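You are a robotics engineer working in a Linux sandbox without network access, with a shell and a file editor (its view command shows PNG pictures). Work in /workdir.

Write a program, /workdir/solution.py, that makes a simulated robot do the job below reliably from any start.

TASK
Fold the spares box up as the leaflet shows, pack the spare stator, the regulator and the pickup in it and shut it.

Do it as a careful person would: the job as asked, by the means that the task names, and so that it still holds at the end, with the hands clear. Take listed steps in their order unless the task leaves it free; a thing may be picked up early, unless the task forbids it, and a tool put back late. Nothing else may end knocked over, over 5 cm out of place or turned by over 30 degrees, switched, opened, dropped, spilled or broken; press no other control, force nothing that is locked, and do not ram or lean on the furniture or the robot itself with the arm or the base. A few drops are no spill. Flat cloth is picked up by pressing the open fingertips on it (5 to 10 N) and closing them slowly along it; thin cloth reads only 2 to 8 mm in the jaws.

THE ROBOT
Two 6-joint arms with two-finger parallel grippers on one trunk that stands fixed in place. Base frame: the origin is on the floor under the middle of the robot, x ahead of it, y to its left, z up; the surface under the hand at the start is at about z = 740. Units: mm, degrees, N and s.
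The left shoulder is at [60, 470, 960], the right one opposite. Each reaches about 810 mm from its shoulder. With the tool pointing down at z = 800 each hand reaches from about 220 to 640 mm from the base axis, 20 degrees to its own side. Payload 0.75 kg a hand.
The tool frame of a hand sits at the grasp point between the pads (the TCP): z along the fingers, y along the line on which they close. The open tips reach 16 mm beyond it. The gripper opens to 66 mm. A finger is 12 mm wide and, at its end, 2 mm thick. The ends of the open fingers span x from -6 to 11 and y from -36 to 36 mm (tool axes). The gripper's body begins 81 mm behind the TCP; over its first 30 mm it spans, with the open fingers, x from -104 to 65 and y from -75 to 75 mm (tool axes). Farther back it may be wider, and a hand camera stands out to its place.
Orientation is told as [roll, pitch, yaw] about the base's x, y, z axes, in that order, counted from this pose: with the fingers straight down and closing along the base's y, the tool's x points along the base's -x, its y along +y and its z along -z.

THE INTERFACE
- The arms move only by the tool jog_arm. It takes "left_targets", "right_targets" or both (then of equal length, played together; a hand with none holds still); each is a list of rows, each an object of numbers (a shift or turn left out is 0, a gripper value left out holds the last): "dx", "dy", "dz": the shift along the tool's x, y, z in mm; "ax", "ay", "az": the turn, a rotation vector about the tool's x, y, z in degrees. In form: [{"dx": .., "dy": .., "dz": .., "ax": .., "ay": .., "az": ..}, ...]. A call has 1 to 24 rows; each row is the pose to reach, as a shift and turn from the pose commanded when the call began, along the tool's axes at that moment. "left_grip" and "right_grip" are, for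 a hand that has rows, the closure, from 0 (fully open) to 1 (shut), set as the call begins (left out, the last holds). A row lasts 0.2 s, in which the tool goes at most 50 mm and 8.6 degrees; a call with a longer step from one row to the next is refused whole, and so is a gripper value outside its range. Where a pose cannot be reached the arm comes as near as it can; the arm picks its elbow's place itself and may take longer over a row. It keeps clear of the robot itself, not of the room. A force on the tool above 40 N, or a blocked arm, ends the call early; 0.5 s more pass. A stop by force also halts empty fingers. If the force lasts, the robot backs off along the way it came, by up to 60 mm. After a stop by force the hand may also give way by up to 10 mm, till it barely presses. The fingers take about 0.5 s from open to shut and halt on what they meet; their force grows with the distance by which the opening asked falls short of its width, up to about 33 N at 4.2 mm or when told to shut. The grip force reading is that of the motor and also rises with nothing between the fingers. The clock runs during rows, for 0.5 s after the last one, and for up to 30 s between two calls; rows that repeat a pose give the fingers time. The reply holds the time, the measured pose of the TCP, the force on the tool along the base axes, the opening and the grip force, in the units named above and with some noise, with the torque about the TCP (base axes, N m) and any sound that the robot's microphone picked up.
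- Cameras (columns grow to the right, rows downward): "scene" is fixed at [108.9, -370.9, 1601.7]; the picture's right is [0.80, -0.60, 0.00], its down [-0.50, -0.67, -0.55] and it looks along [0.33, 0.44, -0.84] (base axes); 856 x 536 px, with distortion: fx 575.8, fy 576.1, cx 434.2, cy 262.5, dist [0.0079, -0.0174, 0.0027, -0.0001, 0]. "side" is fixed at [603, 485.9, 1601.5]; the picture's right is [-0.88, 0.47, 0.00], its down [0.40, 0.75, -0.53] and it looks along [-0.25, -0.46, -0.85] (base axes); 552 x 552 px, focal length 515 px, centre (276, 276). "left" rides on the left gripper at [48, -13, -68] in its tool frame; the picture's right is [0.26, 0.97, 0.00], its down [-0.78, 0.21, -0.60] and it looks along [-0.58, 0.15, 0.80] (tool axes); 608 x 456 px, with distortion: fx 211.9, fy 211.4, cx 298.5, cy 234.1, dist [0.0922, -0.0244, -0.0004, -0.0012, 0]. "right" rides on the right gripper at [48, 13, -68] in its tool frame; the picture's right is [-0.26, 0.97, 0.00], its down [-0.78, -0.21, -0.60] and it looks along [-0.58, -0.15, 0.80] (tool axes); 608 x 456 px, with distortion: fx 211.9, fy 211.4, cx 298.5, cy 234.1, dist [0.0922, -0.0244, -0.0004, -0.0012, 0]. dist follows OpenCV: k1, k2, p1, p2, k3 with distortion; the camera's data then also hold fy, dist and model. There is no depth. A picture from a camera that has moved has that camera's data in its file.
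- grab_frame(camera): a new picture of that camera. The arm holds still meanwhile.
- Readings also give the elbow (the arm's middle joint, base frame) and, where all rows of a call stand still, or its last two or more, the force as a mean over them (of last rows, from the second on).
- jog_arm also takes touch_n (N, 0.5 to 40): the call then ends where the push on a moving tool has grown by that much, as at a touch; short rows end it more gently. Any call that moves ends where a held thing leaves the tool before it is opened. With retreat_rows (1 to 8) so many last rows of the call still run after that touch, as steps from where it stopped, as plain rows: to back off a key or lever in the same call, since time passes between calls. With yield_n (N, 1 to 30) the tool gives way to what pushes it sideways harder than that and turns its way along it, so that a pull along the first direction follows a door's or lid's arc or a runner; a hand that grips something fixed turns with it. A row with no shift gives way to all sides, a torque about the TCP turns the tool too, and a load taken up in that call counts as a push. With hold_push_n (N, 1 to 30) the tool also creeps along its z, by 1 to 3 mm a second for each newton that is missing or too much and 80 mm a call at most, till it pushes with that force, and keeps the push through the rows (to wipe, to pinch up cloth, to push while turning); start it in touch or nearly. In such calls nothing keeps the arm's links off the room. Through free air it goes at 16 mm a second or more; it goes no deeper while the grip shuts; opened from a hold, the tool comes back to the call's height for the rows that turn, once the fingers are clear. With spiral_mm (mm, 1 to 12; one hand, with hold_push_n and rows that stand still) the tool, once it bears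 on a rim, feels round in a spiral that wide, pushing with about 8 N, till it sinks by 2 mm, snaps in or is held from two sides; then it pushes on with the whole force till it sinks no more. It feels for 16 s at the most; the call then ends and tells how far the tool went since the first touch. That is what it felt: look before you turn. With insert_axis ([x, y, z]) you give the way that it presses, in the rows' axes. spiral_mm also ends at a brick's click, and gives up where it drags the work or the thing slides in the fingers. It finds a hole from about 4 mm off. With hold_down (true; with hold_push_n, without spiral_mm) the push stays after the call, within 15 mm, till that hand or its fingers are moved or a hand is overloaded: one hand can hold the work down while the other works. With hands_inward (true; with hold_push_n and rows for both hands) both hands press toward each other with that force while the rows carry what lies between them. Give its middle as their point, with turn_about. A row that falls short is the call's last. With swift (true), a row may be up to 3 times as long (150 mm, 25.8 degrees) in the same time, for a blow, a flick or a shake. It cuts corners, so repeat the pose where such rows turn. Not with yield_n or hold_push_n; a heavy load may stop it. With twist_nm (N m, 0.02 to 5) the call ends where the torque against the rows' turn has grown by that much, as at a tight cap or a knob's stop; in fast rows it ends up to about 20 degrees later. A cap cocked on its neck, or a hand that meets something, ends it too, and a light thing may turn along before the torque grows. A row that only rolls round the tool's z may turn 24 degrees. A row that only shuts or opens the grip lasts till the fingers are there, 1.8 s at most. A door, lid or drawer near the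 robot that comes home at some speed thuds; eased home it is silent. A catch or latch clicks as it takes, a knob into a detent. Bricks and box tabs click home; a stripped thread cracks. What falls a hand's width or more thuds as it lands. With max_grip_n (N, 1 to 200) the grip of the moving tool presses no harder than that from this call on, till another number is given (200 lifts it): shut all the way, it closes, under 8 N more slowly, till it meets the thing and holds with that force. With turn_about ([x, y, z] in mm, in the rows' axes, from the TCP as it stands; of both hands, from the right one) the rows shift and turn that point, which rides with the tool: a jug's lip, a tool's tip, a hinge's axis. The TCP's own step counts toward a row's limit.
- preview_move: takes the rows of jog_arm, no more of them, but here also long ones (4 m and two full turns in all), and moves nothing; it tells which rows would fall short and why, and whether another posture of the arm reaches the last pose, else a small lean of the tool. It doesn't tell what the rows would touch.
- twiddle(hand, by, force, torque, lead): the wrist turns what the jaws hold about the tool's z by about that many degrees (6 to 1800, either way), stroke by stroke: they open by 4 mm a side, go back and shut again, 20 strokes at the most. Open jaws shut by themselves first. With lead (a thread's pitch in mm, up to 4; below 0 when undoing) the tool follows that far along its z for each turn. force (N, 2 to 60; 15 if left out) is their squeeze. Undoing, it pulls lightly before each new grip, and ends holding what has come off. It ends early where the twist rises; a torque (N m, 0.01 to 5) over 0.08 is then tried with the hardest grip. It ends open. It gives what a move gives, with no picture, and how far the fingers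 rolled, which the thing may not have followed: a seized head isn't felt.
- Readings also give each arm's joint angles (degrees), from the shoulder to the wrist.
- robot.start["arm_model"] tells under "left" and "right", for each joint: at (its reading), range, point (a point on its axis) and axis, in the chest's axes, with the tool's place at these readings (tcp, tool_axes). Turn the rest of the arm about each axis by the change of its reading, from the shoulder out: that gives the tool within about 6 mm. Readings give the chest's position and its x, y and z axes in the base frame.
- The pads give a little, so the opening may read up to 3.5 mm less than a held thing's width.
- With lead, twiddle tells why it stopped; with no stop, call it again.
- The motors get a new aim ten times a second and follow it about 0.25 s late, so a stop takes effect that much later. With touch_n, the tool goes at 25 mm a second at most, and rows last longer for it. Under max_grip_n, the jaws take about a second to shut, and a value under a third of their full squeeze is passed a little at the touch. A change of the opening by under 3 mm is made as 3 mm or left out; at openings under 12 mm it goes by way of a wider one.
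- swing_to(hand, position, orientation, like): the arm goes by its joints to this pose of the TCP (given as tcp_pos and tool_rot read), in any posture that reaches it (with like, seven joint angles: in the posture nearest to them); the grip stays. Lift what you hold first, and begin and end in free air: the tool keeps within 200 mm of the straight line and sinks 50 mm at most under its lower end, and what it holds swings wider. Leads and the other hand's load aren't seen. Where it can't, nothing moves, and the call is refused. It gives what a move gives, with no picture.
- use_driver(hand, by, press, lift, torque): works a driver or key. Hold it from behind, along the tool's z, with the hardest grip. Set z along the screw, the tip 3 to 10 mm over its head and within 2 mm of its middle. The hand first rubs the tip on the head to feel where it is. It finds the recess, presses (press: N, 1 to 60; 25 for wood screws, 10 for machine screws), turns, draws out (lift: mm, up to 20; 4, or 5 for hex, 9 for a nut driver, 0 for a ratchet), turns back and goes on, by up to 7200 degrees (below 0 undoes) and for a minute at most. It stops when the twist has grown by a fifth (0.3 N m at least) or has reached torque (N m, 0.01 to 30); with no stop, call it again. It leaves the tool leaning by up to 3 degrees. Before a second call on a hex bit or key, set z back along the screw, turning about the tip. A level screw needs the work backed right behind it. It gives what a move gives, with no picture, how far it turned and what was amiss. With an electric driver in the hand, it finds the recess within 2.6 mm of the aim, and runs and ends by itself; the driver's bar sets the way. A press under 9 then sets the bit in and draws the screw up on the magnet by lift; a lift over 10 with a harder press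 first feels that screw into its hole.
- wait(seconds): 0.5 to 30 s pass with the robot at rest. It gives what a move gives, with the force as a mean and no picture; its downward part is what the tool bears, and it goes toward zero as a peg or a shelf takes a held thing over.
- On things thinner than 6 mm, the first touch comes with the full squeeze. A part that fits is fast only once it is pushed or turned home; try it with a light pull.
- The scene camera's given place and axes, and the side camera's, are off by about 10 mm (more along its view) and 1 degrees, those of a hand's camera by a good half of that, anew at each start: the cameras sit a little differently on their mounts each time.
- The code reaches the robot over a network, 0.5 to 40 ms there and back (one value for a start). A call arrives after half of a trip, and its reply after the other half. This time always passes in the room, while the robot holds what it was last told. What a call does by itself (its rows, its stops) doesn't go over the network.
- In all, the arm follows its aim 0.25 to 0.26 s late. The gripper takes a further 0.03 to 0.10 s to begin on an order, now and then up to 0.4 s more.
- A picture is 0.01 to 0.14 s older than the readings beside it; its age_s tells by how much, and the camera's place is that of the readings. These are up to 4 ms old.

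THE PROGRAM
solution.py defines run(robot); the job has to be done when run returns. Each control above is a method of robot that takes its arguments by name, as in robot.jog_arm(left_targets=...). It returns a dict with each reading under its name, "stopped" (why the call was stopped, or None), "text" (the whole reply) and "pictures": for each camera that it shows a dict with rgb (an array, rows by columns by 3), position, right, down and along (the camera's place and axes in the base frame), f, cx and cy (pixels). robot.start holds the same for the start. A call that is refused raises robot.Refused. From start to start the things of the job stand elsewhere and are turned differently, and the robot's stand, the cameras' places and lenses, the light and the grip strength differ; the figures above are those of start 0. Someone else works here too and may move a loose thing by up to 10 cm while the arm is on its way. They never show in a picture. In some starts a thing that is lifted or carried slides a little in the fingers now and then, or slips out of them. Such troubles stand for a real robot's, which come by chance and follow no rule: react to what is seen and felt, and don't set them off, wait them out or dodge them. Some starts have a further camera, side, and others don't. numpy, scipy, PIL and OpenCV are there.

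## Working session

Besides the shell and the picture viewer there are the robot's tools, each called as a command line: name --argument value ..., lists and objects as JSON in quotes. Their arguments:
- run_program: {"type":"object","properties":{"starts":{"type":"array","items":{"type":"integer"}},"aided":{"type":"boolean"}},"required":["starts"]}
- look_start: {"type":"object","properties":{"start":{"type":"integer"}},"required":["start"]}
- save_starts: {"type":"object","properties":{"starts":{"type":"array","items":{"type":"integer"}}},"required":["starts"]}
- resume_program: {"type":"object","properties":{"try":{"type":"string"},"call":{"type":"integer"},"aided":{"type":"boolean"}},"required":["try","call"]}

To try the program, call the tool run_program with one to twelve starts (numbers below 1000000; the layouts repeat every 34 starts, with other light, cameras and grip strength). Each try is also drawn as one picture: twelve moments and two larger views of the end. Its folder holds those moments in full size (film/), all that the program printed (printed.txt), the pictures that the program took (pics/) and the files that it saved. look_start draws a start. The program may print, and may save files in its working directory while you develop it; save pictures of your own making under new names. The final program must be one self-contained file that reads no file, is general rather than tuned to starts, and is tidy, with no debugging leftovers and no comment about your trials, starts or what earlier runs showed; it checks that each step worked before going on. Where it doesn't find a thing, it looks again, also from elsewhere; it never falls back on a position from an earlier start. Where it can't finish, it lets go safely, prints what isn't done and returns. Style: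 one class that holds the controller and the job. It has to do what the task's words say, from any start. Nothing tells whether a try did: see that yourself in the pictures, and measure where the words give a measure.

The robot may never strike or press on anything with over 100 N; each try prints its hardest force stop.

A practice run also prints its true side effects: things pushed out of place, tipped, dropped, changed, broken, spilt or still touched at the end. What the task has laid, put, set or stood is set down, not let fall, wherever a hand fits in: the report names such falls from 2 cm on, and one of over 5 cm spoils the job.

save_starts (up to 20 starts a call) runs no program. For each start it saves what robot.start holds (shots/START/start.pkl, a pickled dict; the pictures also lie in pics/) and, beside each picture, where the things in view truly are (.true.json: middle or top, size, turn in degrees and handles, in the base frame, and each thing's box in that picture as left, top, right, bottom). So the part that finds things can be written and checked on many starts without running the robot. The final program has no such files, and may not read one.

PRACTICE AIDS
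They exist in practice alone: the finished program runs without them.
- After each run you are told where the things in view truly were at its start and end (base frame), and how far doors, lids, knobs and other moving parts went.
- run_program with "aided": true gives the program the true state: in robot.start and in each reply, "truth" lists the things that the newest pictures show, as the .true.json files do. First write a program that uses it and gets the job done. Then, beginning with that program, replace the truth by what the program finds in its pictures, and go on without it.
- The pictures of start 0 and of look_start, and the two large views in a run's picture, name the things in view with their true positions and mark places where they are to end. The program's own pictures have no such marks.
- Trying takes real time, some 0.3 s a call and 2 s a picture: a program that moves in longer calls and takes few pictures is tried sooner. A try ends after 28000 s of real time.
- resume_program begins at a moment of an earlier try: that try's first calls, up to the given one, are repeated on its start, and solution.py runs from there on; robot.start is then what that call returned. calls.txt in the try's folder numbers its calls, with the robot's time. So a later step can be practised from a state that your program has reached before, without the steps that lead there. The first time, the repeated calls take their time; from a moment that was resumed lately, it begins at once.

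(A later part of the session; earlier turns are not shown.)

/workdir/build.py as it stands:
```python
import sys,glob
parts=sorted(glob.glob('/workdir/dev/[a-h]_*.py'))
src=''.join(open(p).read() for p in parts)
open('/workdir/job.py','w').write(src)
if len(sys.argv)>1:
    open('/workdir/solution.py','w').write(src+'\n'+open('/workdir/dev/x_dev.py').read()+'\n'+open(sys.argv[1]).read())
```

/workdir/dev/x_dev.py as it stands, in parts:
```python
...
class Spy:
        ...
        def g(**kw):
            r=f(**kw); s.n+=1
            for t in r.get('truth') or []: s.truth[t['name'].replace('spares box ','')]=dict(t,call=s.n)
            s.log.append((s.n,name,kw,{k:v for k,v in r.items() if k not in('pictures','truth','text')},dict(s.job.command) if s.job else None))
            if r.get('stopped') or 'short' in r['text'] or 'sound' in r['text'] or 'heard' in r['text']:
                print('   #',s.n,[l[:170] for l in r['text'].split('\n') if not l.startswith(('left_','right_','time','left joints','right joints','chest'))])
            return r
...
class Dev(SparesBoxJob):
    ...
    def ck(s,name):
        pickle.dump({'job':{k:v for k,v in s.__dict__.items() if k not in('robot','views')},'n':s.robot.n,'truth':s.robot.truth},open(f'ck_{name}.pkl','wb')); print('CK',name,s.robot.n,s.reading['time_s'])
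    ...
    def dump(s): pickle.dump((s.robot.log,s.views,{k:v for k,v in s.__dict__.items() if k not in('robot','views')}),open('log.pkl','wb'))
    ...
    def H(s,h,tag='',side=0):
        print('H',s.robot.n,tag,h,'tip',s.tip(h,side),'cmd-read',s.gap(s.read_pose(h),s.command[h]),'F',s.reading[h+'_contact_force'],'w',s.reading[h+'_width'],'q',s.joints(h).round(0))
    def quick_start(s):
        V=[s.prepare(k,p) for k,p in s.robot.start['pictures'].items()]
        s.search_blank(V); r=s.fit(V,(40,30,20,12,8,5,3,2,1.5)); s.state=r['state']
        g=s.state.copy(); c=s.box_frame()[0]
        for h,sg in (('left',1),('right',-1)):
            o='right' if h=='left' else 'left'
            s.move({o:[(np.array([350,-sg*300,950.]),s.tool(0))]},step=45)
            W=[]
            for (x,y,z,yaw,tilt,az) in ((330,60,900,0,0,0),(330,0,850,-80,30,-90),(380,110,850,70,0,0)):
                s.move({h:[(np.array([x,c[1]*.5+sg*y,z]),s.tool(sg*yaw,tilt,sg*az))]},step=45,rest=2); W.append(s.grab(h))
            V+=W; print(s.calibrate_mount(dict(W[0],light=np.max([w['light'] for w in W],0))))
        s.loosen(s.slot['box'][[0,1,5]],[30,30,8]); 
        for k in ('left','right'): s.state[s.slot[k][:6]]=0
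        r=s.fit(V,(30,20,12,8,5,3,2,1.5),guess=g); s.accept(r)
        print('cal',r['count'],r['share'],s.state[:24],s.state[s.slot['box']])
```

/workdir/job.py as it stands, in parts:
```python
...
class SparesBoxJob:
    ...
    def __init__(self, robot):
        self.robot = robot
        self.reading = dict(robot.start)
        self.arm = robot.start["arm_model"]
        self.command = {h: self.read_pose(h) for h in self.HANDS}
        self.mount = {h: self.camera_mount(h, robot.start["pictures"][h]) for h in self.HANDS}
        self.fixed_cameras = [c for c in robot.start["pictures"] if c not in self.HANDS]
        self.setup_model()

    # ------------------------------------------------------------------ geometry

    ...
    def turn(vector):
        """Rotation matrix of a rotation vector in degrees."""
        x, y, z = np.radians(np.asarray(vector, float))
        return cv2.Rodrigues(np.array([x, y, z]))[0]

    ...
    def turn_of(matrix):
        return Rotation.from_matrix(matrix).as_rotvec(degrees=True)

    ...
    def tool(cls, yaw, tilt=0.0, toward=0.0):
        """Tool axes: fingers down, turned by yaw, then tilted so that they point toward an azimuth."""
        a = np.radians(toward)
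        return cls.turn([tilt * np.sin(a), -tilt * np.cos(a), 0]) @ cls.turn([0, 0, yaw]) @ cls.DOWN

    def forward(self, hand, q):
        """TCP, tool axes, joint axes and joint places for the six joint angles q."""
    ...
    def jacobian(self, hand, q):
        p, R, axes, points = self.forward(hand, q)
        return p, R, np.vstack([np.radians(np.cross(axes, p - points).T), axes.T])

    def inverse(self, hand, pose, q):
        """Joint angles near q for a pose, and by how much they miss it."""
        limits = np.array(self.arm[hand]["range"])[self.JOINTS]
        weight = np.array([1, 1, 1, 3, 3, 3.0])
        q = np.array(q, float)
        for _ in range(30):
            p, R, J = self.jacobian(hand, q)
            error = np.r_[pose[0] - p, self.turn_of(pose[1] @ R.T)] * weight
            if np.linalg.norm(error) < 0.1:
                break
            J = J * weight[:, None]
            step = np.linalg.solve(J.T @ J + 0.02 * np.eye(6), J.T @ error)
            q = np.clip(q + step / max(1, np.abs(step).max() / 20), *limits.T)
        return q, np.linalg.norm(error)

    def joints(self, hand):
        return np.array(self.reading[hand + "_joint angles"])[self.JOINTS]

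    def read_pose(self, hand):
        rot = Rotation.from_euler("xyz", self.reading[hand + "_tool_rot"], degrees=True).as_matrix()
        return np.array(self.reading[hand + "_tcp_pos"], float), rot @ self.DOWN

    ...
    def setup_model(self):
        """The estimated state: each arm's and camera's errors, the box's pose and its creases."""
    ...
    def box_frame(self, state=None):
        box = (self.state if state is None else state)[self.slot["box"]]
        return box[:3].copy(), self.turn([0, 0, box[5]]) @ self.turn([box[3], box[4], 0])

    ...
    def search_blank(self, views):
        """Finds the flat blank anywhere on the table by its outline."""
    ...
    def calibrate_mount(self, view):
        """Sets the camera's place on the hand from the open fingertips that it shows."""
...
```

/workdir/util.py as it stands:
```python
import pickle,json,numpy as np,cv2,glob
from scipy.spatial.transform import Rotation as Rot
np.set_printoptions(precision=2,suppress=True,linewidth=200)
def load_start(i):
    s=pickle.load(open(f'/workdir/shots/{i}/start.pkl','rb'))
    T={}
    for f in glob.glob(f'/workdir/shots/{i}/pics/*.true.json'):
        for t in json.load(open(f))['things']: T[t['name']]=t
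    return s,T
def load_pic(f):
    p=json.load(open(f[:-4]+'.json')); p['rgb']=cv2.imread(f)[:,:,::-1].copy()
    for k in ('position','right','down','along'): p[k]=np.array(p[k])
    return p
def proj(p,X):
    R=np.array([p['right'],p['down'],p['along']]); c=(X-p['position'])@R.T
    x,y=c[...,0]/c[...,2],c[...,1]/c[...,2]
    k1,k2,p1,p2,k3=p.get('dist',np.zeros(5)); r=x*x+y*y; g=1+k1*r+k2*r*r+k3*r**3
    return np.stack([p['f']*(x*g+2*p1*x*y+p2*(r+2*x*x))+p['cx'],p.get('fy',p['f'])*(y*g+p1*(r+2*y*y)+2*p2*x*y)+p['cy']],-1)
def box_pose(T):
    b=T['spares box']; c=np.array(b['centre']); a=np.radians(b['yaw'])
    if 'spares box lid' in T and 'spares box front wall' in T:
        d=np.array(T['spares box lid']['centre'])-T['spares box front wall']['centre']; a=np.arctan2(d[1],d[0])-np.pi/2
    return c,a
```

```bash
cd /workdir && python3 - <<'E'
import re
s=open('dev/a_head.py').read()
a=s.index('    def inverse(self'); b=s.index('    def joints(self')
s=s[:a]+'''    def measure_links(self, hand):
        """The shoulder's place, the links' lengths and the arm's axes with all joints at zero."""
        tcp, axes, joint_axes, points = self.forward(hand, np.zeros(6))
        upper, fore = points[2] - points[1], points[4] - points[2]
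        return {"shoulder": points[1], "upper": np.linalg.norm(upper), "fore": np.linalg.norm(fore),
                "hand": np.linalg.norm(tcp - points[4]), "axes": axes,
                "signs": np.round(joint_axes[np.arange(6), [2, 1, 1, 0, 1, 0]]),
                "lean": np.degrees([np.arctan2(upper[0], upper[2]), np.arctan2(fore[0], fore[2])]),
                "limits": np.array(self.arm[hand]["range"])[self.JOINTS]}

    def inverse(self, hand, pose, near=None):
        """Joint angles for a pose, and the room in degrees that the tightest joint has left."""
        links = self.links[hand]
        wrist = pose[0] - links["hand"] * pose[1][:, 2] - links["shoulder"]
        a, b, span = links["upper"], links["fore"], np.linalg.norm(wrist)
        reach = min(span, a + b - 0.01)
        azimuth = np.degrees(np.arctan2(wrist[1], wrist[0]))
        upper = np.degrees(np.arccos(wrist[2] / span) - np.arccos((a * a + reach * reach - b * b) / (2 * a * reach)))
        bend = np.degrees(np.arccos((reach * reach - a * a - b * b) / (2 * a * b)))
        shoulder, pitch = upper - links["lean"][0], upper + bend - links["lean"][1]
        rest = (self.turn([0, 0, azimuth]) @ self.turn([0, pitch, 0])).T @ pose[1] @ links["axes"].T
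        flex = np.degrees(np.arccos(np.clip(rest[0, 0], -1, 1)))
        roll, spin = np.degrees([np.arctan2(rest[1, 0], -rest[2, 0]), np.arctan2(rest[0, 1], rest[0, 2])])
        options = [(np.array([azimuth, shoulder, pitch - shoulder, roll + flip, flex * (1 - flip / 90), spin + flip])
                    * links["signs"] + 180) % 360 - 180 for flip in (0, 180)]
        if near is None:
            q = min(options, key=lambda q: abs(q[3]) + 100 * (q[4] < 0))
        else:
            q = min((near + (q - near + 180) % 360 - 180 for q in options), key=lambda q: np.abs(q - near).sum())
        return q, min(np.min(q - links["limits"][:, 0]), np.min(links["limits"][:, 1] - q), (a + b - 8 - span) / 2)

'''+s[b:]
s=s.replace('''        self.command = {h: self.read_pose(h) for h in self.HANDS}
''','''        self.links = {h: self.measure_links(h) for h in self.HANDS}
''').replace('''        self.setup_model()
''','''        self.setup_model()
        self.setup_motion()
''')
open('dev/a_head.py','w').write(s)
E
cat > dev/b_motion.py <<'E'
    # ------------------------------------------------------------------ motion

    STIFFNESS = np.radians([60.0, 200.0, 190.0, 15.0, 60.0, 10.0])  # N m a degree

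    def setup_motion(self):
        """Each joint trails its command by a sag, and by a play against the way that it last went."""
        self.command = {h: self.read_pose(h) for h in self.HANDS}
        self.aim = {h: self.joints(h) for h in self.HANDS}
        self.way = {h: np.zeros(6) for h in self.HANDS}
        self.push = {h: np.zeros(3) for h in self.HANDS}
        self.trail = {h: np.zeros((6, 2)) for h in self.HANDS}
        self.trail_cov = {h: np.tile(np.diag([0.3, 0.1]) ** 2, (6, 1, 1)) for h in self.HANDS}

    def between(self, a, b, share):
        return a[0] + share * (b[0] - a[0]), self.turn(share * self.turn_of(b[1] @ a[1].T)) @ a[1]

    def gap(self, a, b):
        """Shift and turn from pose a to pose b."""
        return np.r_[b[0] - a[0], self.turn_of(b[1] @ a[1].T)]

    def note(self, reply):
        self.reading.update(reply)
        return reply

    def offsets(self, hand):
        return self.state[self.slot[hand][:6]]

    def aimed(self, hand):
        """The true pose at which the hand was last aimed."""
        return self.forward(hand, self.aim[hand] + self.offsets(hand))[:2]

    def lead(self, hand, q, way, push):
        """By how much the command has to lie ahead of the angles q to get there and push."""
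        p, _, J = self.jacobian(hand, q)
        out = np.linalg.norm((p - self.links[hand]["shoulder"])[:2]) / 500
        sag = np.array([0, 0.25 - 0.6 * out ** 2, 0, 0, 0, 0]) + self.trail[hand][:, 0]
        play = np.array([0.35, 0.3 + 0.5 * out ** 2, 0.42, 0.1, 0.12, 0.3]) + self.trail[hand][:, 1]
        return sag + np.maximum(play, 0) * way + np.degrees(J[:3].T) @ push / 1000 / self.STIFFNESS

    def send(self, rows, **options):
        """Plays rows of poses, as the readings would show them. Returns False if they were cut short."""
        targets = {}
        for hand, poses in rows.items():
            p0, R0 = self.command[hand]
            steps = [np.r_[R0.T @ (p - p0), self.turn_of(R0.T @ R)].tolist() for p, R in poses]
            targets[hand + "_targets"] = [dict(zip(("dx", "dy", "dz", "ax", "ay", "az"), s)) for s in steps]
        reply = self.note(self.robot.jog_arm(**targets, **options))
        done = not reply["stopped"] and "short" not in reply["text"]
        for hand, poses in rows.items():
            self.command[hand] = poses[-1] if done else self.read_pose(hand)
            if not done:
                self.aim[hand], self.way[hand], self.push[hand] = self.joints(hand), np.zeros(6), np.zeros(3)
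                self.trail_cov[hand][:, 0, 0] += 0.5
        return done

    def drive(self, courses, push=None, free=False, rest=0, **options):
        """Leads the joints through rows of angles. With free, what they miss by is taken as friction."""
        rows = {}
        for hand, course in courses.items():
            force = np.asarray((push or {}).get(hand, np.zeros(3)), float)
            forces = force if force.ndim == 2 else [force] * len(course)
            rows[hand] = []
            for q, force in zip(course, forces):
                step = q - self.aim[hand]
                self.way[hand] = np.clip(self.way[hand] + step / 0.04, -1, 1)
                self.trail_cov[hand][:, 0, 0] += 0.001 * np.abs(step[:3]).sum()
                self.aim[hand], self.push[hand] = q, force
                rows[hand].append(self.forward(hand, q + self.lead(hand, q, self.way[hand], force))[:2])
        rows = self.subdivide({h: self.command[h] for h in rows}, rows, 49, 8.4)
        rows = {hand: poses + poses[-1:] * rest for hand, poses in rows.items()}
        for first in range(0, len(next(iter(rows.values()))), 24):
            if not self.send({hand: poses[first:first + 24] for hand, poses in rows.items()}, **options):
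                return False
        for hand in courses if free else ():
            for j, miss in enumerate(self.joint_miss(hand)):
                H, P = np.array([1, self.way[hand][j]]), self.trail_cov[hand][j] + np.diag([0.06, 0.02]) ** 2
                gain = P @ H / (H @ P @ H + 0.05 ** 2)
                self.trail[hand][j] = np.clip(self.trail[hand][j] + gain * miss, (-2, -0.4), (2, 0.4))
                self.trail_cov[hand][j] = P - np.outer(gain, H @ P)
        return True

    def joint_miss(self, hand):
        return self.aim[hand] - self.joints(hand)

    def subdivide(self, starts, paths, step, turn):
        """Cuts paths of equal length into rows of at most step mm and turn degrees."""
        rows = {hand: [] for hand in paths}
        for k in range(len(next(iter(paths.values())))):
            ends = {h: (path[k - 1] if k else starts[h], path[k]) for h, path in paths.items()}
            gaps = [self.gap(*pair) for pair in ends.values()]
            count = max(max(np.linalg.norm(g[:3]) / step, np.linalg.norm(g[3:]) / turn, 0.1) for g in gaps)
            count = int(np.ceil(count))
            for hand, pair in ends.items():
                rows[hand] += [self.between(*pair, (i + 1) / count) for i in range(count)]
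        return rows

    def move(self, paths, step=8.0, **options):
        """Moves hands along straight lines through true poses, step mm a row."""
        courses = {}
        for hand, poses in self.subdivide({h: self.aimed(h) for h in paths}, paths, step, 5).items():
            q, courses[hand] = self.aim[hand] + self.offsets(hand), []
            for pose in poses:
                q = self.inverse(hand, pose, q)[0]
                courses[hand].append(q - self.offsets(hand))
        return self.drive(courses, **options)

    def travel(self, targets, **options):
        """Moves hands through free air by their joints, easing in at the end."""
        ends = {h: self.inverse(h, pose)[0] - self.offsets(h) for h, pose in targets.items()}
        count = int(max(np.max(np.abs(ends[h] - self.aim[h]) / (3, 3, 4, 7, 6, 7.5)) for h in ends)) + 1
        shares = np.r_[np.arange(1, count), count - 0.4, count - 0.1, count] / count
        courses = {h: [self.aim[h] + s * (q - self.aim[h]) for s in shares] for h, q in ends.items()}
        return self.drive(courses, free=True, **options)

    def miss(self, hand):
        """From where the fingertips are to where they were aimed."""
        (p0, R0), (p1, R1) = self.pose(hand), self.aimed(hand)
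        return p1 - p0 + self.TIP * (R1[:, 2] - R0[:, 2])

    def settle(self, *hands, within=1.0):
        """Corrects the command until hands in free air are where they were aimed."""
        for _ in range(6):
            hands = [h for h in hands if np.linalg.norm(self.miss(h)) > within]
            if not hands:
                return True
            for hand in hands:
                miss = self.joint_miss(hand)
                self.way[hand] = np.where(np.abs(miss) > (0.07, 0.07, 0.1, 0.3, 0.2, 0.6), np.sign(miss), self.way[hand])
            self.drive({h: [self.aim[h]] for h in hands}, free=True)
        return False

    def synchronise(self, hand):
        """Tells the arm its pose in absolute terms, so that its command is exactly known."""
        p, R = self.read_pose(hand)
        orientation = Rotation.from_matrix(R @ self.DOWN).as_euler("xyz", degrees=True)
        self.note(self.robot.swing_to(hand=hand, position=p.tolist(), orientation=orientation.tolist(),
                                      like=list(self.reading[hand + "_joint angles"])))
        self.command[hand], self.aim[hand] = (p, R), self.joints(hand)

    def grip(self, hand, width, **options):
        closure = {hand + "_grip": float(np.clip(1 - width / 66.0, 0, 1))}
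        self.send({hand: [self.command[hand]]}, **closure, **options)

    def level_frame(self):
        return self.box_frame()[0], self.turn([0, 0, self.state[self.slot["box"][5]]])

    def at(self, point, R, side=0.0):
        """The TCP pose that puts the fingertip at y = side on a point, both given in the box frame."""
        origin, axes = self.level_frame()
        return origin + axes @ (np.asarray(point, float) - R @ (0, side, self.TIP)), axes @ R

    def tip(self, hand, side=0.0):
        """Where the fingertip at y = side is in the box frame."""
        (p, R), (origin, axes) = self.pose(hand), self.level_frame()
        return axes.T @ (p + R @ (0, side, self.TIP) - origin)

    def force(self, vector):
        """A force given in the box frame, along the base's axes."""
        return np.asarray(vector, float) @ self.level_frame()[1].T

E
python3 - <<'E'
s=open('/workdir/dev/x_dev.py').read()
s=s.replace("s.move({o:[(np.array([350,-sg*300,950.]),s.tool(0))]},step=45)","s.travel({o:(np.array([350,-sg*300,950.]),s.tool(0))})")
s=s.replace("s.move({h:[(np.array([x,c[1]*.5+sg*y,z]),s.tool(sg*yaw,tilt,sg*az))]},step=45,rest=2)","s.travel({h:(np.array([x,c[1]*.5+sg*y,z]),s.tool(sg*yaw,tilt,sg*az))})")
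s=s.replace("        s.search_blank(V); r=","        for h in s.HANDS: s.synchronise(h)\n        s.search_blank(V); r=")
s=s.replace("'cmd-read',s.gap(s.read_pose(h),s.command[h]),'F',s.reading[h+'_contact_force'],'w',s.reading[h+'_width'],'q',s.joints(h).round(0))","'miss',s.level_frame()[1].T@s.miss(h),'F',s.level_frame()[1].T@s.reading[h+'_contact_force'],'w',s.reading[h+'_width'])")
s=s.replace("print(s.calibrate_mount(dict(W[0],light=np.max([w['light'] for w in W],0))))","assert s.calibrate_mount(dict(W[0],light=np.max([w['light'] for w in W],0)))")
s=s.replace("        for k in ('left','right'): s.state[s.slot[k][:6]]=0\n","        for k in ('left','right'): s.state[s.slot[k][:6]]=0\n        for k in s.fixed_cameras: s.state[s.slot[k]]=0\n")
open('/workdir/dev/x_dev.py','w').write(s)
E
cat > dev/e1.py <<'E'
def run(robot):
    j=Dev(robot); j.quick_start(); j.T('scene','side')
    j.grip('right',0)
    Rr=j.tool(-90,25,90)
    j.travel({'right':j.at((-10,-20,40),Rr),'left':j.at((160,0,40),j.tool(0))})
    j.H('left');j.H('right'); j.settle('left','right'); j.H('left');j.H('right')
    for ax in range(3):
        for d in (3,9,3,-9,0):
            j.move({'left':[j.at(np.array([160,0,40])+np.eye(3)[ax]*d,j.tool(0))]},step=3); print(ax,d,j.miss('left'),end='; ')
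        print()
    j.move({'right':[j.at((-10,-20,8),Rr)]},free=True); j.settle('right'); j.H('right')
    j.move({'right':[j.at((-10,-20,3),Rr)]},step=2,push={'right':(0,0,-8)},rest=1); j.H('right','press')
    Rl=j.tool(90,10,180); sd=-33
    j.travel({'left':j.at((156,10,30),Rl,sd)}); j.move({'left':[j.at((156,10,6),Rl,sd)]},free=True); j.H('left','pre',sd); j.settle('left'); j.H('left','settled',sd)
    j.ck('held')
    j.move({'left':[j.at((156,10,0),Rl,sd)]},step=2,push={'left':(0,0,-1.5)}); j.H('left','touch',sd)
    j.move({'left':[j.at((147,10,0),Rl,sd)]},step=2,push={'left':j.force((-3,0,-1))}); j.H('left','edge',sd); j.T('left','scene')
    for a in (5,10,20,35,50,70,90):
        c,s=np.cos(np.radians(a)),np.sin(np.radians(a))
        j.move({'left':[j.at((96.5+50*c,10,50*s-2*(1-c)*0),Rl,sd)]},step=3,push={'left':j.force((-3*c*c,0,0))}); j.H('left',f'a{a}',sd); j.T('scene')
    j.T('left','side')
    j.move({'left':[j.at((150,10,70),Rl,sd)]}); j.T('scene','left','side')
    j.dump()
E
python3 build.py dev/e1.py; python3 - <<'E'
from util import *
from job import SparesBoxJob as Jb
import types
s,T=load_start(0); j=Jb(types.SimpleNamespace(start=s))
for h in j.HANDS:
    print(j.links[h]['signs'],j.links[h]['lean'],j.inverse(h,j.read_pose(h)),j.joints(h))
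    for q in ([40,30,80,50,-40,100],[10,50,60,-70,30,-150]): print(j.inverse(h,j.forward(h,q)[:2],np.array(q)+3.))
E
```

```text
[-1.  1.  1.  0.  1.  0.] [11.23 -0.  ] (array([61.26, 21.97, 62.85,  0.  , 93.15,  0.  ]), np.float64(26.212973549440335)) [61.2 22.  62.8  0.  96.5 61. ]
(array([  39.99,   30.  ,   79.99,    0.  , -147.12,    0.  ]), np.float64(-42.12382260625483))
(array([ 10.01,  50.02,  59.98,   0.  , 136.58,   0.  ]), np.float64(-10.579477380769617))
[ 1.  1.  1. -0.  1.  0.] [11.23 -0.  ] (array([28.23, 11.47, 88.7 ,  0.  , 82.07,  0.  ]), np.float64(43.92933277691475)) [28.2 11.5 88.6  0.  81.1 28. ]
(array([  40.01,   30.  ,   79.98,    0.  , -147.14,    0.  ]), np.float64(-42.139435069255285))
(array([ 10.01,  50.01,  59.96,   0.  , 136.56,   0.  ]), np.float64(-10.564031968970312))
```

run_program --starts '[5]' --aided true

```text
start 5: the program ran to its end; ended at 228 s after 89 calls; force stops 0; side effects: none; picture: runs/007_start5/film.png
truly, at the start (base frame, mm): spares box middle [319.0, 71.0, 741.0], turned 8.0 degrees; spare stator middle [540.0, -284.0, 753.0], turned 108.0 degrees; spares box inside top [318.0, 73.0, 743.0], turned 8.0 degrees; regulator middle [420.0, -217.0, 751.0], turned -24.0 degrees; pickup middle [379.0, -342.0, 750.0], turned 74.0 degrees; spares box inner wall middle [340.0, -87.0, 741.0], turned to -0.0 degrees (shut 90.0, open 0.0); spares box front wall middle [332.0, -31.0, 741.0], turned to -0.0 degrees (shut 90.0, open 0.0); spares box wall top middle [336.0, -59.0, 741.0], turned to -0.0 degrees (shut 90.0, open 0.0); spares box left front ear middle [211.0, -47.0, 741.0], turned to -0.0 degrees (shut 90.0, open 0.0); spares box left side middle [198.0, 55.0, 741.0],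 turned to -0.0 degrees (shut 90.0, open 0.0); spares box back wall middle [305.0, 172.0, 741.0], turned to -0.0 degrees (shut 90.0, open 0.0); spares box right front ear middle [453.0, -15.0, 741.0], turned to -0.0 degrees (shut 90.0, open 0.0); spares box right side middle [440.0, 87.0, 741.0], turned to 0.0 degrees (shut 90.0, open 0.0); spares box left back ear middle [184.0, 156.0, 741.0], turned to 0.0 degrees (shut 90.0, open 0.0); spares box right back ear middle [426.0, 188.0, 741.0], turned to 0.0 degrees (shut 90.0, open 0.0); spares box lid middle [292.0, 268.0, 741.0], turned to 0.0 degrees (shut 90.0, open 0.0)
truly, at the end (base frame, mm): spares box middle [319.0, 71.0, 741.0], turned 8.0 degrees; spare stator middle [540.0, -284.0, 753.0], turned 108.0 degrees; spares box inside top [318.0, 73.0, 743.0], turned 8.0 degrees; regulator middle [420.0, -217.0, 751.0], turned -24.0 degrees; pickup middle [379.0, -342.0, 750.0], turned 74.0 degrees; spares box right back ear middle [426.0, 188.0, 741.0], turned to 0.0 degrees (shut 90.0, open 0.0); spares box right side middle [440.0, 87.0, 741.0], turned to 0.0 degrees (shut 90.0, open 0.0); spares box back wall middle [305.0, 172.0, 741.0], turned to -0.0 degrees (shut 90.0, open 0.0); spares box right lid wing middle [402.0, 286.0, 741.0], turned to 0.0 degrees (shut 90.0, open 0.0); spares box lid middle [292.0, 268.0, 741.0], turned to 0.0 degrees (shut 90.0, open 0.0); spares box right front ear middle [453.0, -15.0, 741.0], turned to -0.0 degrees (shut 90.0, open 0.0); spares box inner wall middle [340.0, -87.0, 741.0], turned to -0.0 degrees (shut 90.0, open 0.0); spares box front wall middle [332.0, -31.0, 741.0], turned to -0.0 degrees (shut 90.0, open 0.0); spares box left back ear middle [184.0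, 156.0, 741.0], turned to 0.0 degrees (shut 90.0, open 0.0); spares box left front ear middle [211.0, -47.0, 741.0], turned to -0.0 degrees (shut 90.0, open 0.0); spares box wall top middle [336.0, -59.0, 741.0], turned to -0.0 degrees (shut 90.0, open 0.0)
truly, parts that move: spares box inner wall turns from 90 (shut) to 0 (open) degrees: -0 at the start, -0 to -0 on the way, -0 at the end; spares box front wall turns from 90 (shut) to 0 (open) degrees: -0 at the start, -0 to -0 on the way, -0 at the end; spares box wall top turns from 90 (shut) to 0 (open) degrees: -0 at the start, -0 to -0 on the way, -0 at the end; spares box left front ear turns from 90 (shut) to 0 (open) degrees: -0 at the start, -0 to -0 on the way, -0 at the end; spares box left side turns from 90 (shut) to 0 (open) degrees: -0 at the start, -0 to -0 on the way, -0 at the end; spares box back wall turns from 90 (shut) to 0 (open) degrees: -0 at the start, -0 to -0 on the way, -0 at the end; spares box right front ear turns from 90 (shut) to 0 (open) degrees: -0 at the start, -0 to -0 on the way, -0 at the end; spares box right side turns from 90 (shut) to 0 (open) degrees: 0 at the start, 0 to 0 on the way, 0 at the end
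 and 3.0 degrees)']
H 20  left tip [137.4  55.9  88.4] miss [ 0.1 -0.4  0.2] F [-4.4  3.3  0.2] w 65.9
H 20  right tip [-125.7 -270.5  169.8] miss [ 0.   0.4 -0.2] F [0.2 0.6 1.3] w 0.0
H 20  left tip [137.4  55.9  88.4] miss [ 0.1 -0.4  0.2] F [-4.4  3.3  0.2] w 65.9
H 20  right tip [-125.7 -270.5  169.8] miss [ 0.   0.4 -0.2] F [0.2 0.6 1.3] w 0.0
0 3 [-0.7  5.5 -6.8]; 0 9 [-2.2  5.3 -6.3]; 0 3 [-2.9  5.1 -8.2]; 0 -9 [-1.1  4.7 -8.4]; 0 0 [-2.   5.5 -7.5]; 
1 3 [-1.3  5.1 -7.6]; 1 9 [-1.6  5.  -7.8]; 1 3 [-3.   5.8 -7.5]; 1 -9 [-1.6  5.6 -7.4]; 1 0 [-3.4  4.7 -6.9]; 
2 3 [-2.7  5.8 -9.5]; 2 9 [ -2.    7.2 -10.4]; 2 3 [-2.6  5.6 -8.1]; 2 -9 [-0.8  3.4 -5.2]; 2 0 [-3.8  6.2 -9.3]; 
   # 38 ['right hand out of reach, approached as far as the arm can: row 8 (row 8: joint 5 at its end (1 is at the shoulder); short by 8.0 mm and 2.0 degrees)']
H 38  right tip [-113.8 -294.8  151.5] miss [ 0.  -0.1  0.1] F [ 2.8  3.2 -1.4] w 0.0
   # 44 ['right hand out of reach, approached as far as the arm can: row 7 (row 7: joint 5 at its end (1 is at the shoulder); short by 3.0 mm and 1.0 degrees)']
H 44 press right tip [-112.8 -299.3  150.8] miss [ 0.1  0.1 -0.3] F [ 3.8  2.3 -1.2] w 0.0
H 47 pre left tip [46.9 90.9 60.8] miss [-0.8 -0.2 -3.8] F [-2.9  4.4  1. ] w 65.9
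H 53 settled left tip [46.  91.8 56.1] miss [ 0.1 -1.2  1. ] F [-3.8  3.3  0.4] w 65.9
CK held 53 128.9
H 56 touch left tip [43.2 93.2 51.3] miss [ 0.7 -0.1  2.2] F [-3.2  4.3  0.8] w 65.9
H 59 edge left tip [21.2 94.1 59.1] miss [9.9 6.  1.8] F [-2.5  5.   1.6] w 65.9
T 61  box [319.0, 71.0, 741.0] 8.0 0 
H 63 a5 left tip [20.8 92.8 63.2] miss [10.7  6.3  0.6] F [-2.8  3.3  1.2] w 65.9
T 64  box [319.0, 71.0, 741.0] 8.0 0 
H 66 a10 left tip [21.1 91.4 66.9] miss [11.   6.5 -0.4] F [-3.3  4.2  1.2] w 65.9
T 67  box [319.0, 71.0, 741.0] 8.0 0 
H 69 a20 left tip [21.7 90.8 71.4] miss [10.3  5.3  1.1] F [-3.   4.3  0.7] w 65.9
T 70  box [319.0, 71.0, 741.0] 8.0 0 
H 72 a35 left tip [19.6 92.  80.9] miss [8.2 3.7 1.5] F [-3.4  3.3  1.5] w 65.9
T 73  box [319.0, 71.0, 741.0] 8.0 0 
H 75 a50 left tip [14.8 96.2 92. ] miss [4.9 1.5 0.5] F [-4.   3.9  0.7] w 65.9
T 76  box [319.0, 71.0, 741.0] 8.0 0 
H 78 a70 left tip [  1.2 103.9 103.2] miss [2.2 0.3 2.1] F [-3.4  3.5  0.5] w 65.9
T 79  box [319.0, 71.0, 741.0] 8.0 0 
H 81 a90 left tip [-16.6 114.4 115.6] miss [ 0.5 -0.5  0.7] F [-1.2  2.8  0.9] w 65.9
T 82  box [319.0, 71.0, 741.0] 8.0 0 
T 84  box [319.0, 71.0, 741.0] 8.0 0 
T 89  box [319.0, 71.0, 741.0] 8.0 0
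```

```bash
cd /workdir && ls -la . dev && cat dev/a_head.py && cat build.py
```

```text
.:
total 17032
drwxr-xr-x  7 agent agent    4096 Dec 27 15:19 .
drwxr-xr-x 22 root  root     4096 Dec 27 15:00 ..
-rw-r--r--  1 agent agent  954907 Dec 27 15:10 blank.png
-rw-r--r--  1 agent agent     289 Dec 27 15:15 build.py
-rw-r--r--  1 agent agent   63410 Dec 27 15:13 calfit.pkl
drwxr-xr-x  2 agent agent    4096 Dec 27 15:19 dev
-rw-r--r--  1 agent agent   32259 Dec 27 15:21 job.py
-rw-r--r--  1 agent agent 1426123 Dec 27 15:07 leaf.png
-rw-r--r--  1 agent agent 2122648 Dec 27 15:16 m.png
-rw-r--r--  1 agent agent 2283658 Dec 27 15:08 m2.png
-rw-r--r--  1 agent agent    1005 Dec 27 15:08 mont.py
drwxr-xr-x  2 agent agent    4096 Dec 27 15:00 pics
drwxr-xr-x 10 agent agent    4096 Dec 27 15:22 runs
-rw-r--r--  1 agent agent    1018 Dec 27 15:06 sheet.py
-rw-r--r--  1 agent agent 3668655 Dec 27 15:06 sheet0.png
-rw-r--r--  1 agent agent 3575093 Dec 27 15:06 sheet12.png
-rw-r--r--  1 agent agent 3172220 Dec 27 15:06 sheet24.png
drwxr-xr-x 36 agent agent    4096 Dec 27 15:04 shots
-rw-r--r--  1 agent agent   37547 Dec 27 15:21 solution.py
drwxr-xr-x  3 agent agent    4096 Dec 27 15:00 start0
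-rw-r--r--  1 agent agent    1331 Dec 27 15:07 t1.py
-rw-r--r--  1 agent agent    1182 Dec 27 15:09 t2.py
-rw-r--r--  1 agent agent    3631 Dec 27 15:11 t3.py
-rw-r--r--  1 agent agent     806 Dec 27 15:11 t4.py
-rw-r--r--  1 agent agent    1528 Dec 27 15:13 t5.py
-rw-r--r--  1 agent agent     898 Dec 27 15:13 t6.py
-rw-r--r--  1 agent agent    1037 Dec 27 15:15 t7.py
-rw-r--r--  1 agent agent     688 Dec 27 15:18 t8.py
-rw-r--r--  1 agent agent     906 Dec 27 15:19 t9.py
-rw-r--r--  1 agent agent    1188 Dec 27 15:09 util.py

dev:
total 60
drwxr-xr-x 2 agent agent  4096 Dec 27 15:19 .
drwxr-xr-x 7 agent agent  4096 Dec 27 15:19 ..
-rw-r--r-- 1 agent agent  7405 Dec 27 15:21 a_head.py
-rw-r--r-- 1 agent agent  8572 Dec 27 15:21 b_motion.py
-rw-r--r-- 1 agent agent 16282 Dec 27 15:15 c_vision.py
-rw-r--r-- 1 agent agent  1472 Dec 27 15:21 e1.py
-rw-r--r-- 1 agent agent  1574 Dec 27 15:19 e2.py
-rw-r--r-- 1 agent agent  1997 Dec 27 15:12 exp_cal.py
-rw-r--r-- 1 agent agent  3814 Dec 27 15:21 x_dev.py
"""Folds the spares box from its flat blank, packs the three spares and shuts it.

Units are mm, degrees and N. The box frame has its origin on the table under the middle of the
floor, u across the blank, v along it toward the lid, and z up.
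"""
import cv2
import numpy as np
from scipy.ndimage import map_coordinates
from scipy.spatial.transform import Rotation


class SparesBoxJob:
    HANDS = ("left", "right")
    TABLE = 740.0
    CARD = 3.0
    TIP = 16.0
    DOWN = np.diag([-1.0, 1.0, -1.0])
    JOINTS = [0, 1, 3, 4, 5, 6]

    # Panels of the blank: parent, a point on the crease, the crease's axis, convex outline.
    PANELS = {
        "floor": (None, None, None, [(-96.5, -76.6), (96.5, -76.6), (96.5, 76.8), (-96.5, 76.8)]),
        "front": ("floor", (0, -76.6), (-1, 0), [(-96, -127.5), (96, -127.5), (96, -76.6), (-96, -76.6)]),
        "top": ("front", (0, -127.5), (-1, 0), [(-93, -134.4), (93, -134.4), (93, -127.5), (-93, -127.5)]),
        "inner": ("top", (0, -134.4), (-1, 0), [(-91, -183.2), (91, -183.2), (93, -134.4), (-93, -134.4)]),
        "back": ("floor", (0, 76.8), (1, 0), [(-96, 76.8), (96, 76.8), (96, 127.7), (-96, 127.7)]),
        "lid": ("back", (0, 127.7), (1, 0), [(-91.8, 127.7), (91.8, 127.7), (91.8, 271.1), (-91.8, 271.1)]),
        "flap": ("lid", (0, 271.1), (1, 0), [(-87, 271.1), (87, 271.1), (76, 313.3), (-76, 313.3)]),
    }
    for s, mark in ((1, "+"), (-1, "-")):
        for name, parent, point, axis, outline in (
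                ("side", "floor", (96.5, 0), (0, -s), [(96.5, -73.2), (147.7, -73.2), (147.7, 73.2), (96.5, 73.2)]),
                ("front ear", "side" + mark, (0, -73.2), (-1, 0),
                 [(99.5, -132), (136, -132), (145.6, -113), (145.6, -73.2), (99.5, -73.2)]),
                ("back ear", "side" + mark, (0, 73.2), (1, 0),
                 [(99.5, 73.2), (145.6, 73.2), (145.6, 113), (136, 132), (99.5, 132)]),
                ("wing", "lid", (91.8, 0), (0, -s),
                 [(91.8, 135), (103, 139), (114, 148), (125, 163), (135, 181), (135, 248.5), (91.8, 264.5)])):
            PANELS[name + mark] = (parent, (s * point[0], point[1]), axis, (np.array(outline) * (s, 1))[::s])
    del s, mark, name, parent, point, axis, outline
    CREASES = list(PANELS)[1:]

    class Unfinished(Exception):
        """A step that could not be done."""

    def __init__(self, robot):
        self.robot = robot
        self.reading = dict(robot.start)
        self.arm = robot.start["arm_model"]
        self.links = {h: self.measure_links(h) for h in self.HANDS}
        self.mount = {h: self.camera_mount(h, robot.start["pictures"][h]) for h in self.HANDS}
        self.fixed_cameras = [c for c in robot.start["pictures"] if c not in self.HANDS]
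        self.setup_model()
        self.setup_motion()

    # ------------------------------------------------------------------ geometry

    @staticmethod
    def turn(vector):
        """Rotation matrix of a rotation vector in degrees."""
        x, y, z = np.radians(np.asarray(vector, float))
        return cv2.Rodrigues(np.array([x, y, z]))[0]

    @staticmethod
    def turn_of(matrix):
        return Rotation.from_matrix(matrix).as_rotvec(degrees=True)

    @classmethod
    def tool(cls, yaw, tilt=0.0, toward=0.0):
        """Tool axes: fingers down, turned by yaw, then tilted so that they point toward an azimuth."""
        a = np.radians(toward)
        return cls.turn([tilt * np.sin(a), -tilt * np.cos(a), 0]) @ cls.turn([0, 0, yaw]) @ cls.DOWN

    def forward(self, hand, q):
        """TCP, tool axes, joint axes and joint places for the six joint angles q."""
        model = self.arm[hand]
        rot, shift, axes, points = np.eye(3), np.array([0.0, 0.0, 960.0]), [], []
        for angle, j in zip(q, self.JOINTS):
            axis, point = np.array(model["axis"][j]), np.array(model["point"][j])
            axes.append(rot @ axis)
            points.append(rot @ point + shift)
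            step = self.turn(axis / np.linalg.norm(axis) * (angle - model["at"][j]))
            shift = shift + rot @ (point - step @ point)
            rot = rot @ step
        return rot @ model["tcp"] + shift, rot @ np.array(model["tool_axes"]).T, np.array(axes), np.array(points)

    def jacobian(self, hand, q):
        p, R, axes, points = self.forward(hand, q)
        return p, R, np.vstack([np.radians(np.cross(axes, p - points).T), axes.T])

    def measure_links(self, hand):
        """The shoulder's place, the links' lengths and the arm's axes with all joints at zero."""
        tcp, axes, joint_axes, points = self.forward(hand, np.zeros(6))
        upper, fore = points[2] - points[1], points[4] - points[2]
        return {"shoulder": points[1], "upper": np.linalg.norm(upper), "fore": np.linalg.norm(fore),
                "hand": np.linalg.norm(tcp - points[4]), "axes": axes,
                "signs": np.round(joint_axes[np.arange(6), [2, 1, 1, 0, 1, 0]]),
                "lean": np.degrees([np.arctan2(upper[0], upper[2]), np.arctan2(fore[0], fore[2])]),
                "limits": np.array(self.arm[hand]["range"])[self.JOINTS]}

    def inverse(self, hand, pose, near=None):
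        """Joint angles for a pose, and the room in degrees that the tightest joint has left."""
        links = self.links[hand]
        wrist = pose[0] - links["hand"] * pose[1][:, 2] - links["shoulder"]
        a, b, span = links["upper"], links["fore"], np.linalg.norm(wrist)
        reach = min(span, a + b - 0.01)
        azimuth = np.degrees(np.arctan2(wrist[1], wrist[0]))
        upper = np.degrees(np.arccos(wrist[2] / span) - np.arccos((a * a + reach * reach - b * b) / (2 * a * reach)))
        bend = np.degrees(np.arccos((reach * reach - a * a - b * b) / (2 * a * b)))
        shoulder, pitch = upper - links["lean"][0], upper + bend - links["lean"][1]
        rest = (self.turn([0, 0, azimuth]) @ self.turn([0, pitch, 0])).T @ pose[1] @ links["axes"].T
        flex = np.degrees(np.arccos(np.clip(rest[0, 0], -1, 1)))
        roll, spin = np.degrees([np.arctan2(rest[1, 0], -rest[2, 0]), np.arctan2(rest[0, 1], rest[0, 2])])
        options = [(np.array([azimuth, shoulder, pitch - shoulder, roll + flip, flex * (1 - flip / 90), spin + flip])
                    * links["signs"] + 180) % 360 - 180 for flip in (0, 180)]
        if near is None:
            q = min(options, key=lambda q: abs(q[3]) + 100 * (q[4] < 0))
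        else:
            q = min((near + (q - near + 180) % 360 - 180 for q in options), key=lambda q: np.abs(q - near).sum())
        return q, min(np.min(q - links["limits"][:, 0]), np.min(links["limits"][:, 1] - q), (a + b - 8 - span) / 2)

    def joints(self, hand):
        return np.array(self.reading[hand + "_joint angles"])[self.JOINTS]

    def read_pose(self, hand):
        rot = Rotation.from_euler("xyz", self.reading[hand + "_tool_rot"], degrees=True).as_matrix()
        return np.array(self.reading[hand + "_tcp_pos"], float), rot @ self.DOWN

    def corrected(self, hand, pose, q, offsets):
        """The pose to which the joints' offsets carry a pose that is read at the angles q."""
        p0, R0 = self.forward(hand, q)[:2]
        p1, R1 = self.forward(hand, q + offsets)[:2]
        return pose[0] + p1 - p0, R1 @ R0.T @ pose[1]

    def pose(self, hand):
        """Where the TCP truly is."""
        return self.corrected(hand, self.read_pose(hand), self.joints(hand), self.state[self.slot[hand]][:6])

import sys,glob
parts=sorted(glob.glob('/workdir/dev/[a-h]_*.py'))
src=''.join(open(p).read() for p in parts)
open('/workdir/job.py','w').write(src)
if len(sys.argv)>1:
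    open('/workdir/solution.py','w').write(src+'\n'+open('/workdir/dev/x_dev.py').read()+'\n'+open(sys.argv[1]).read())
```

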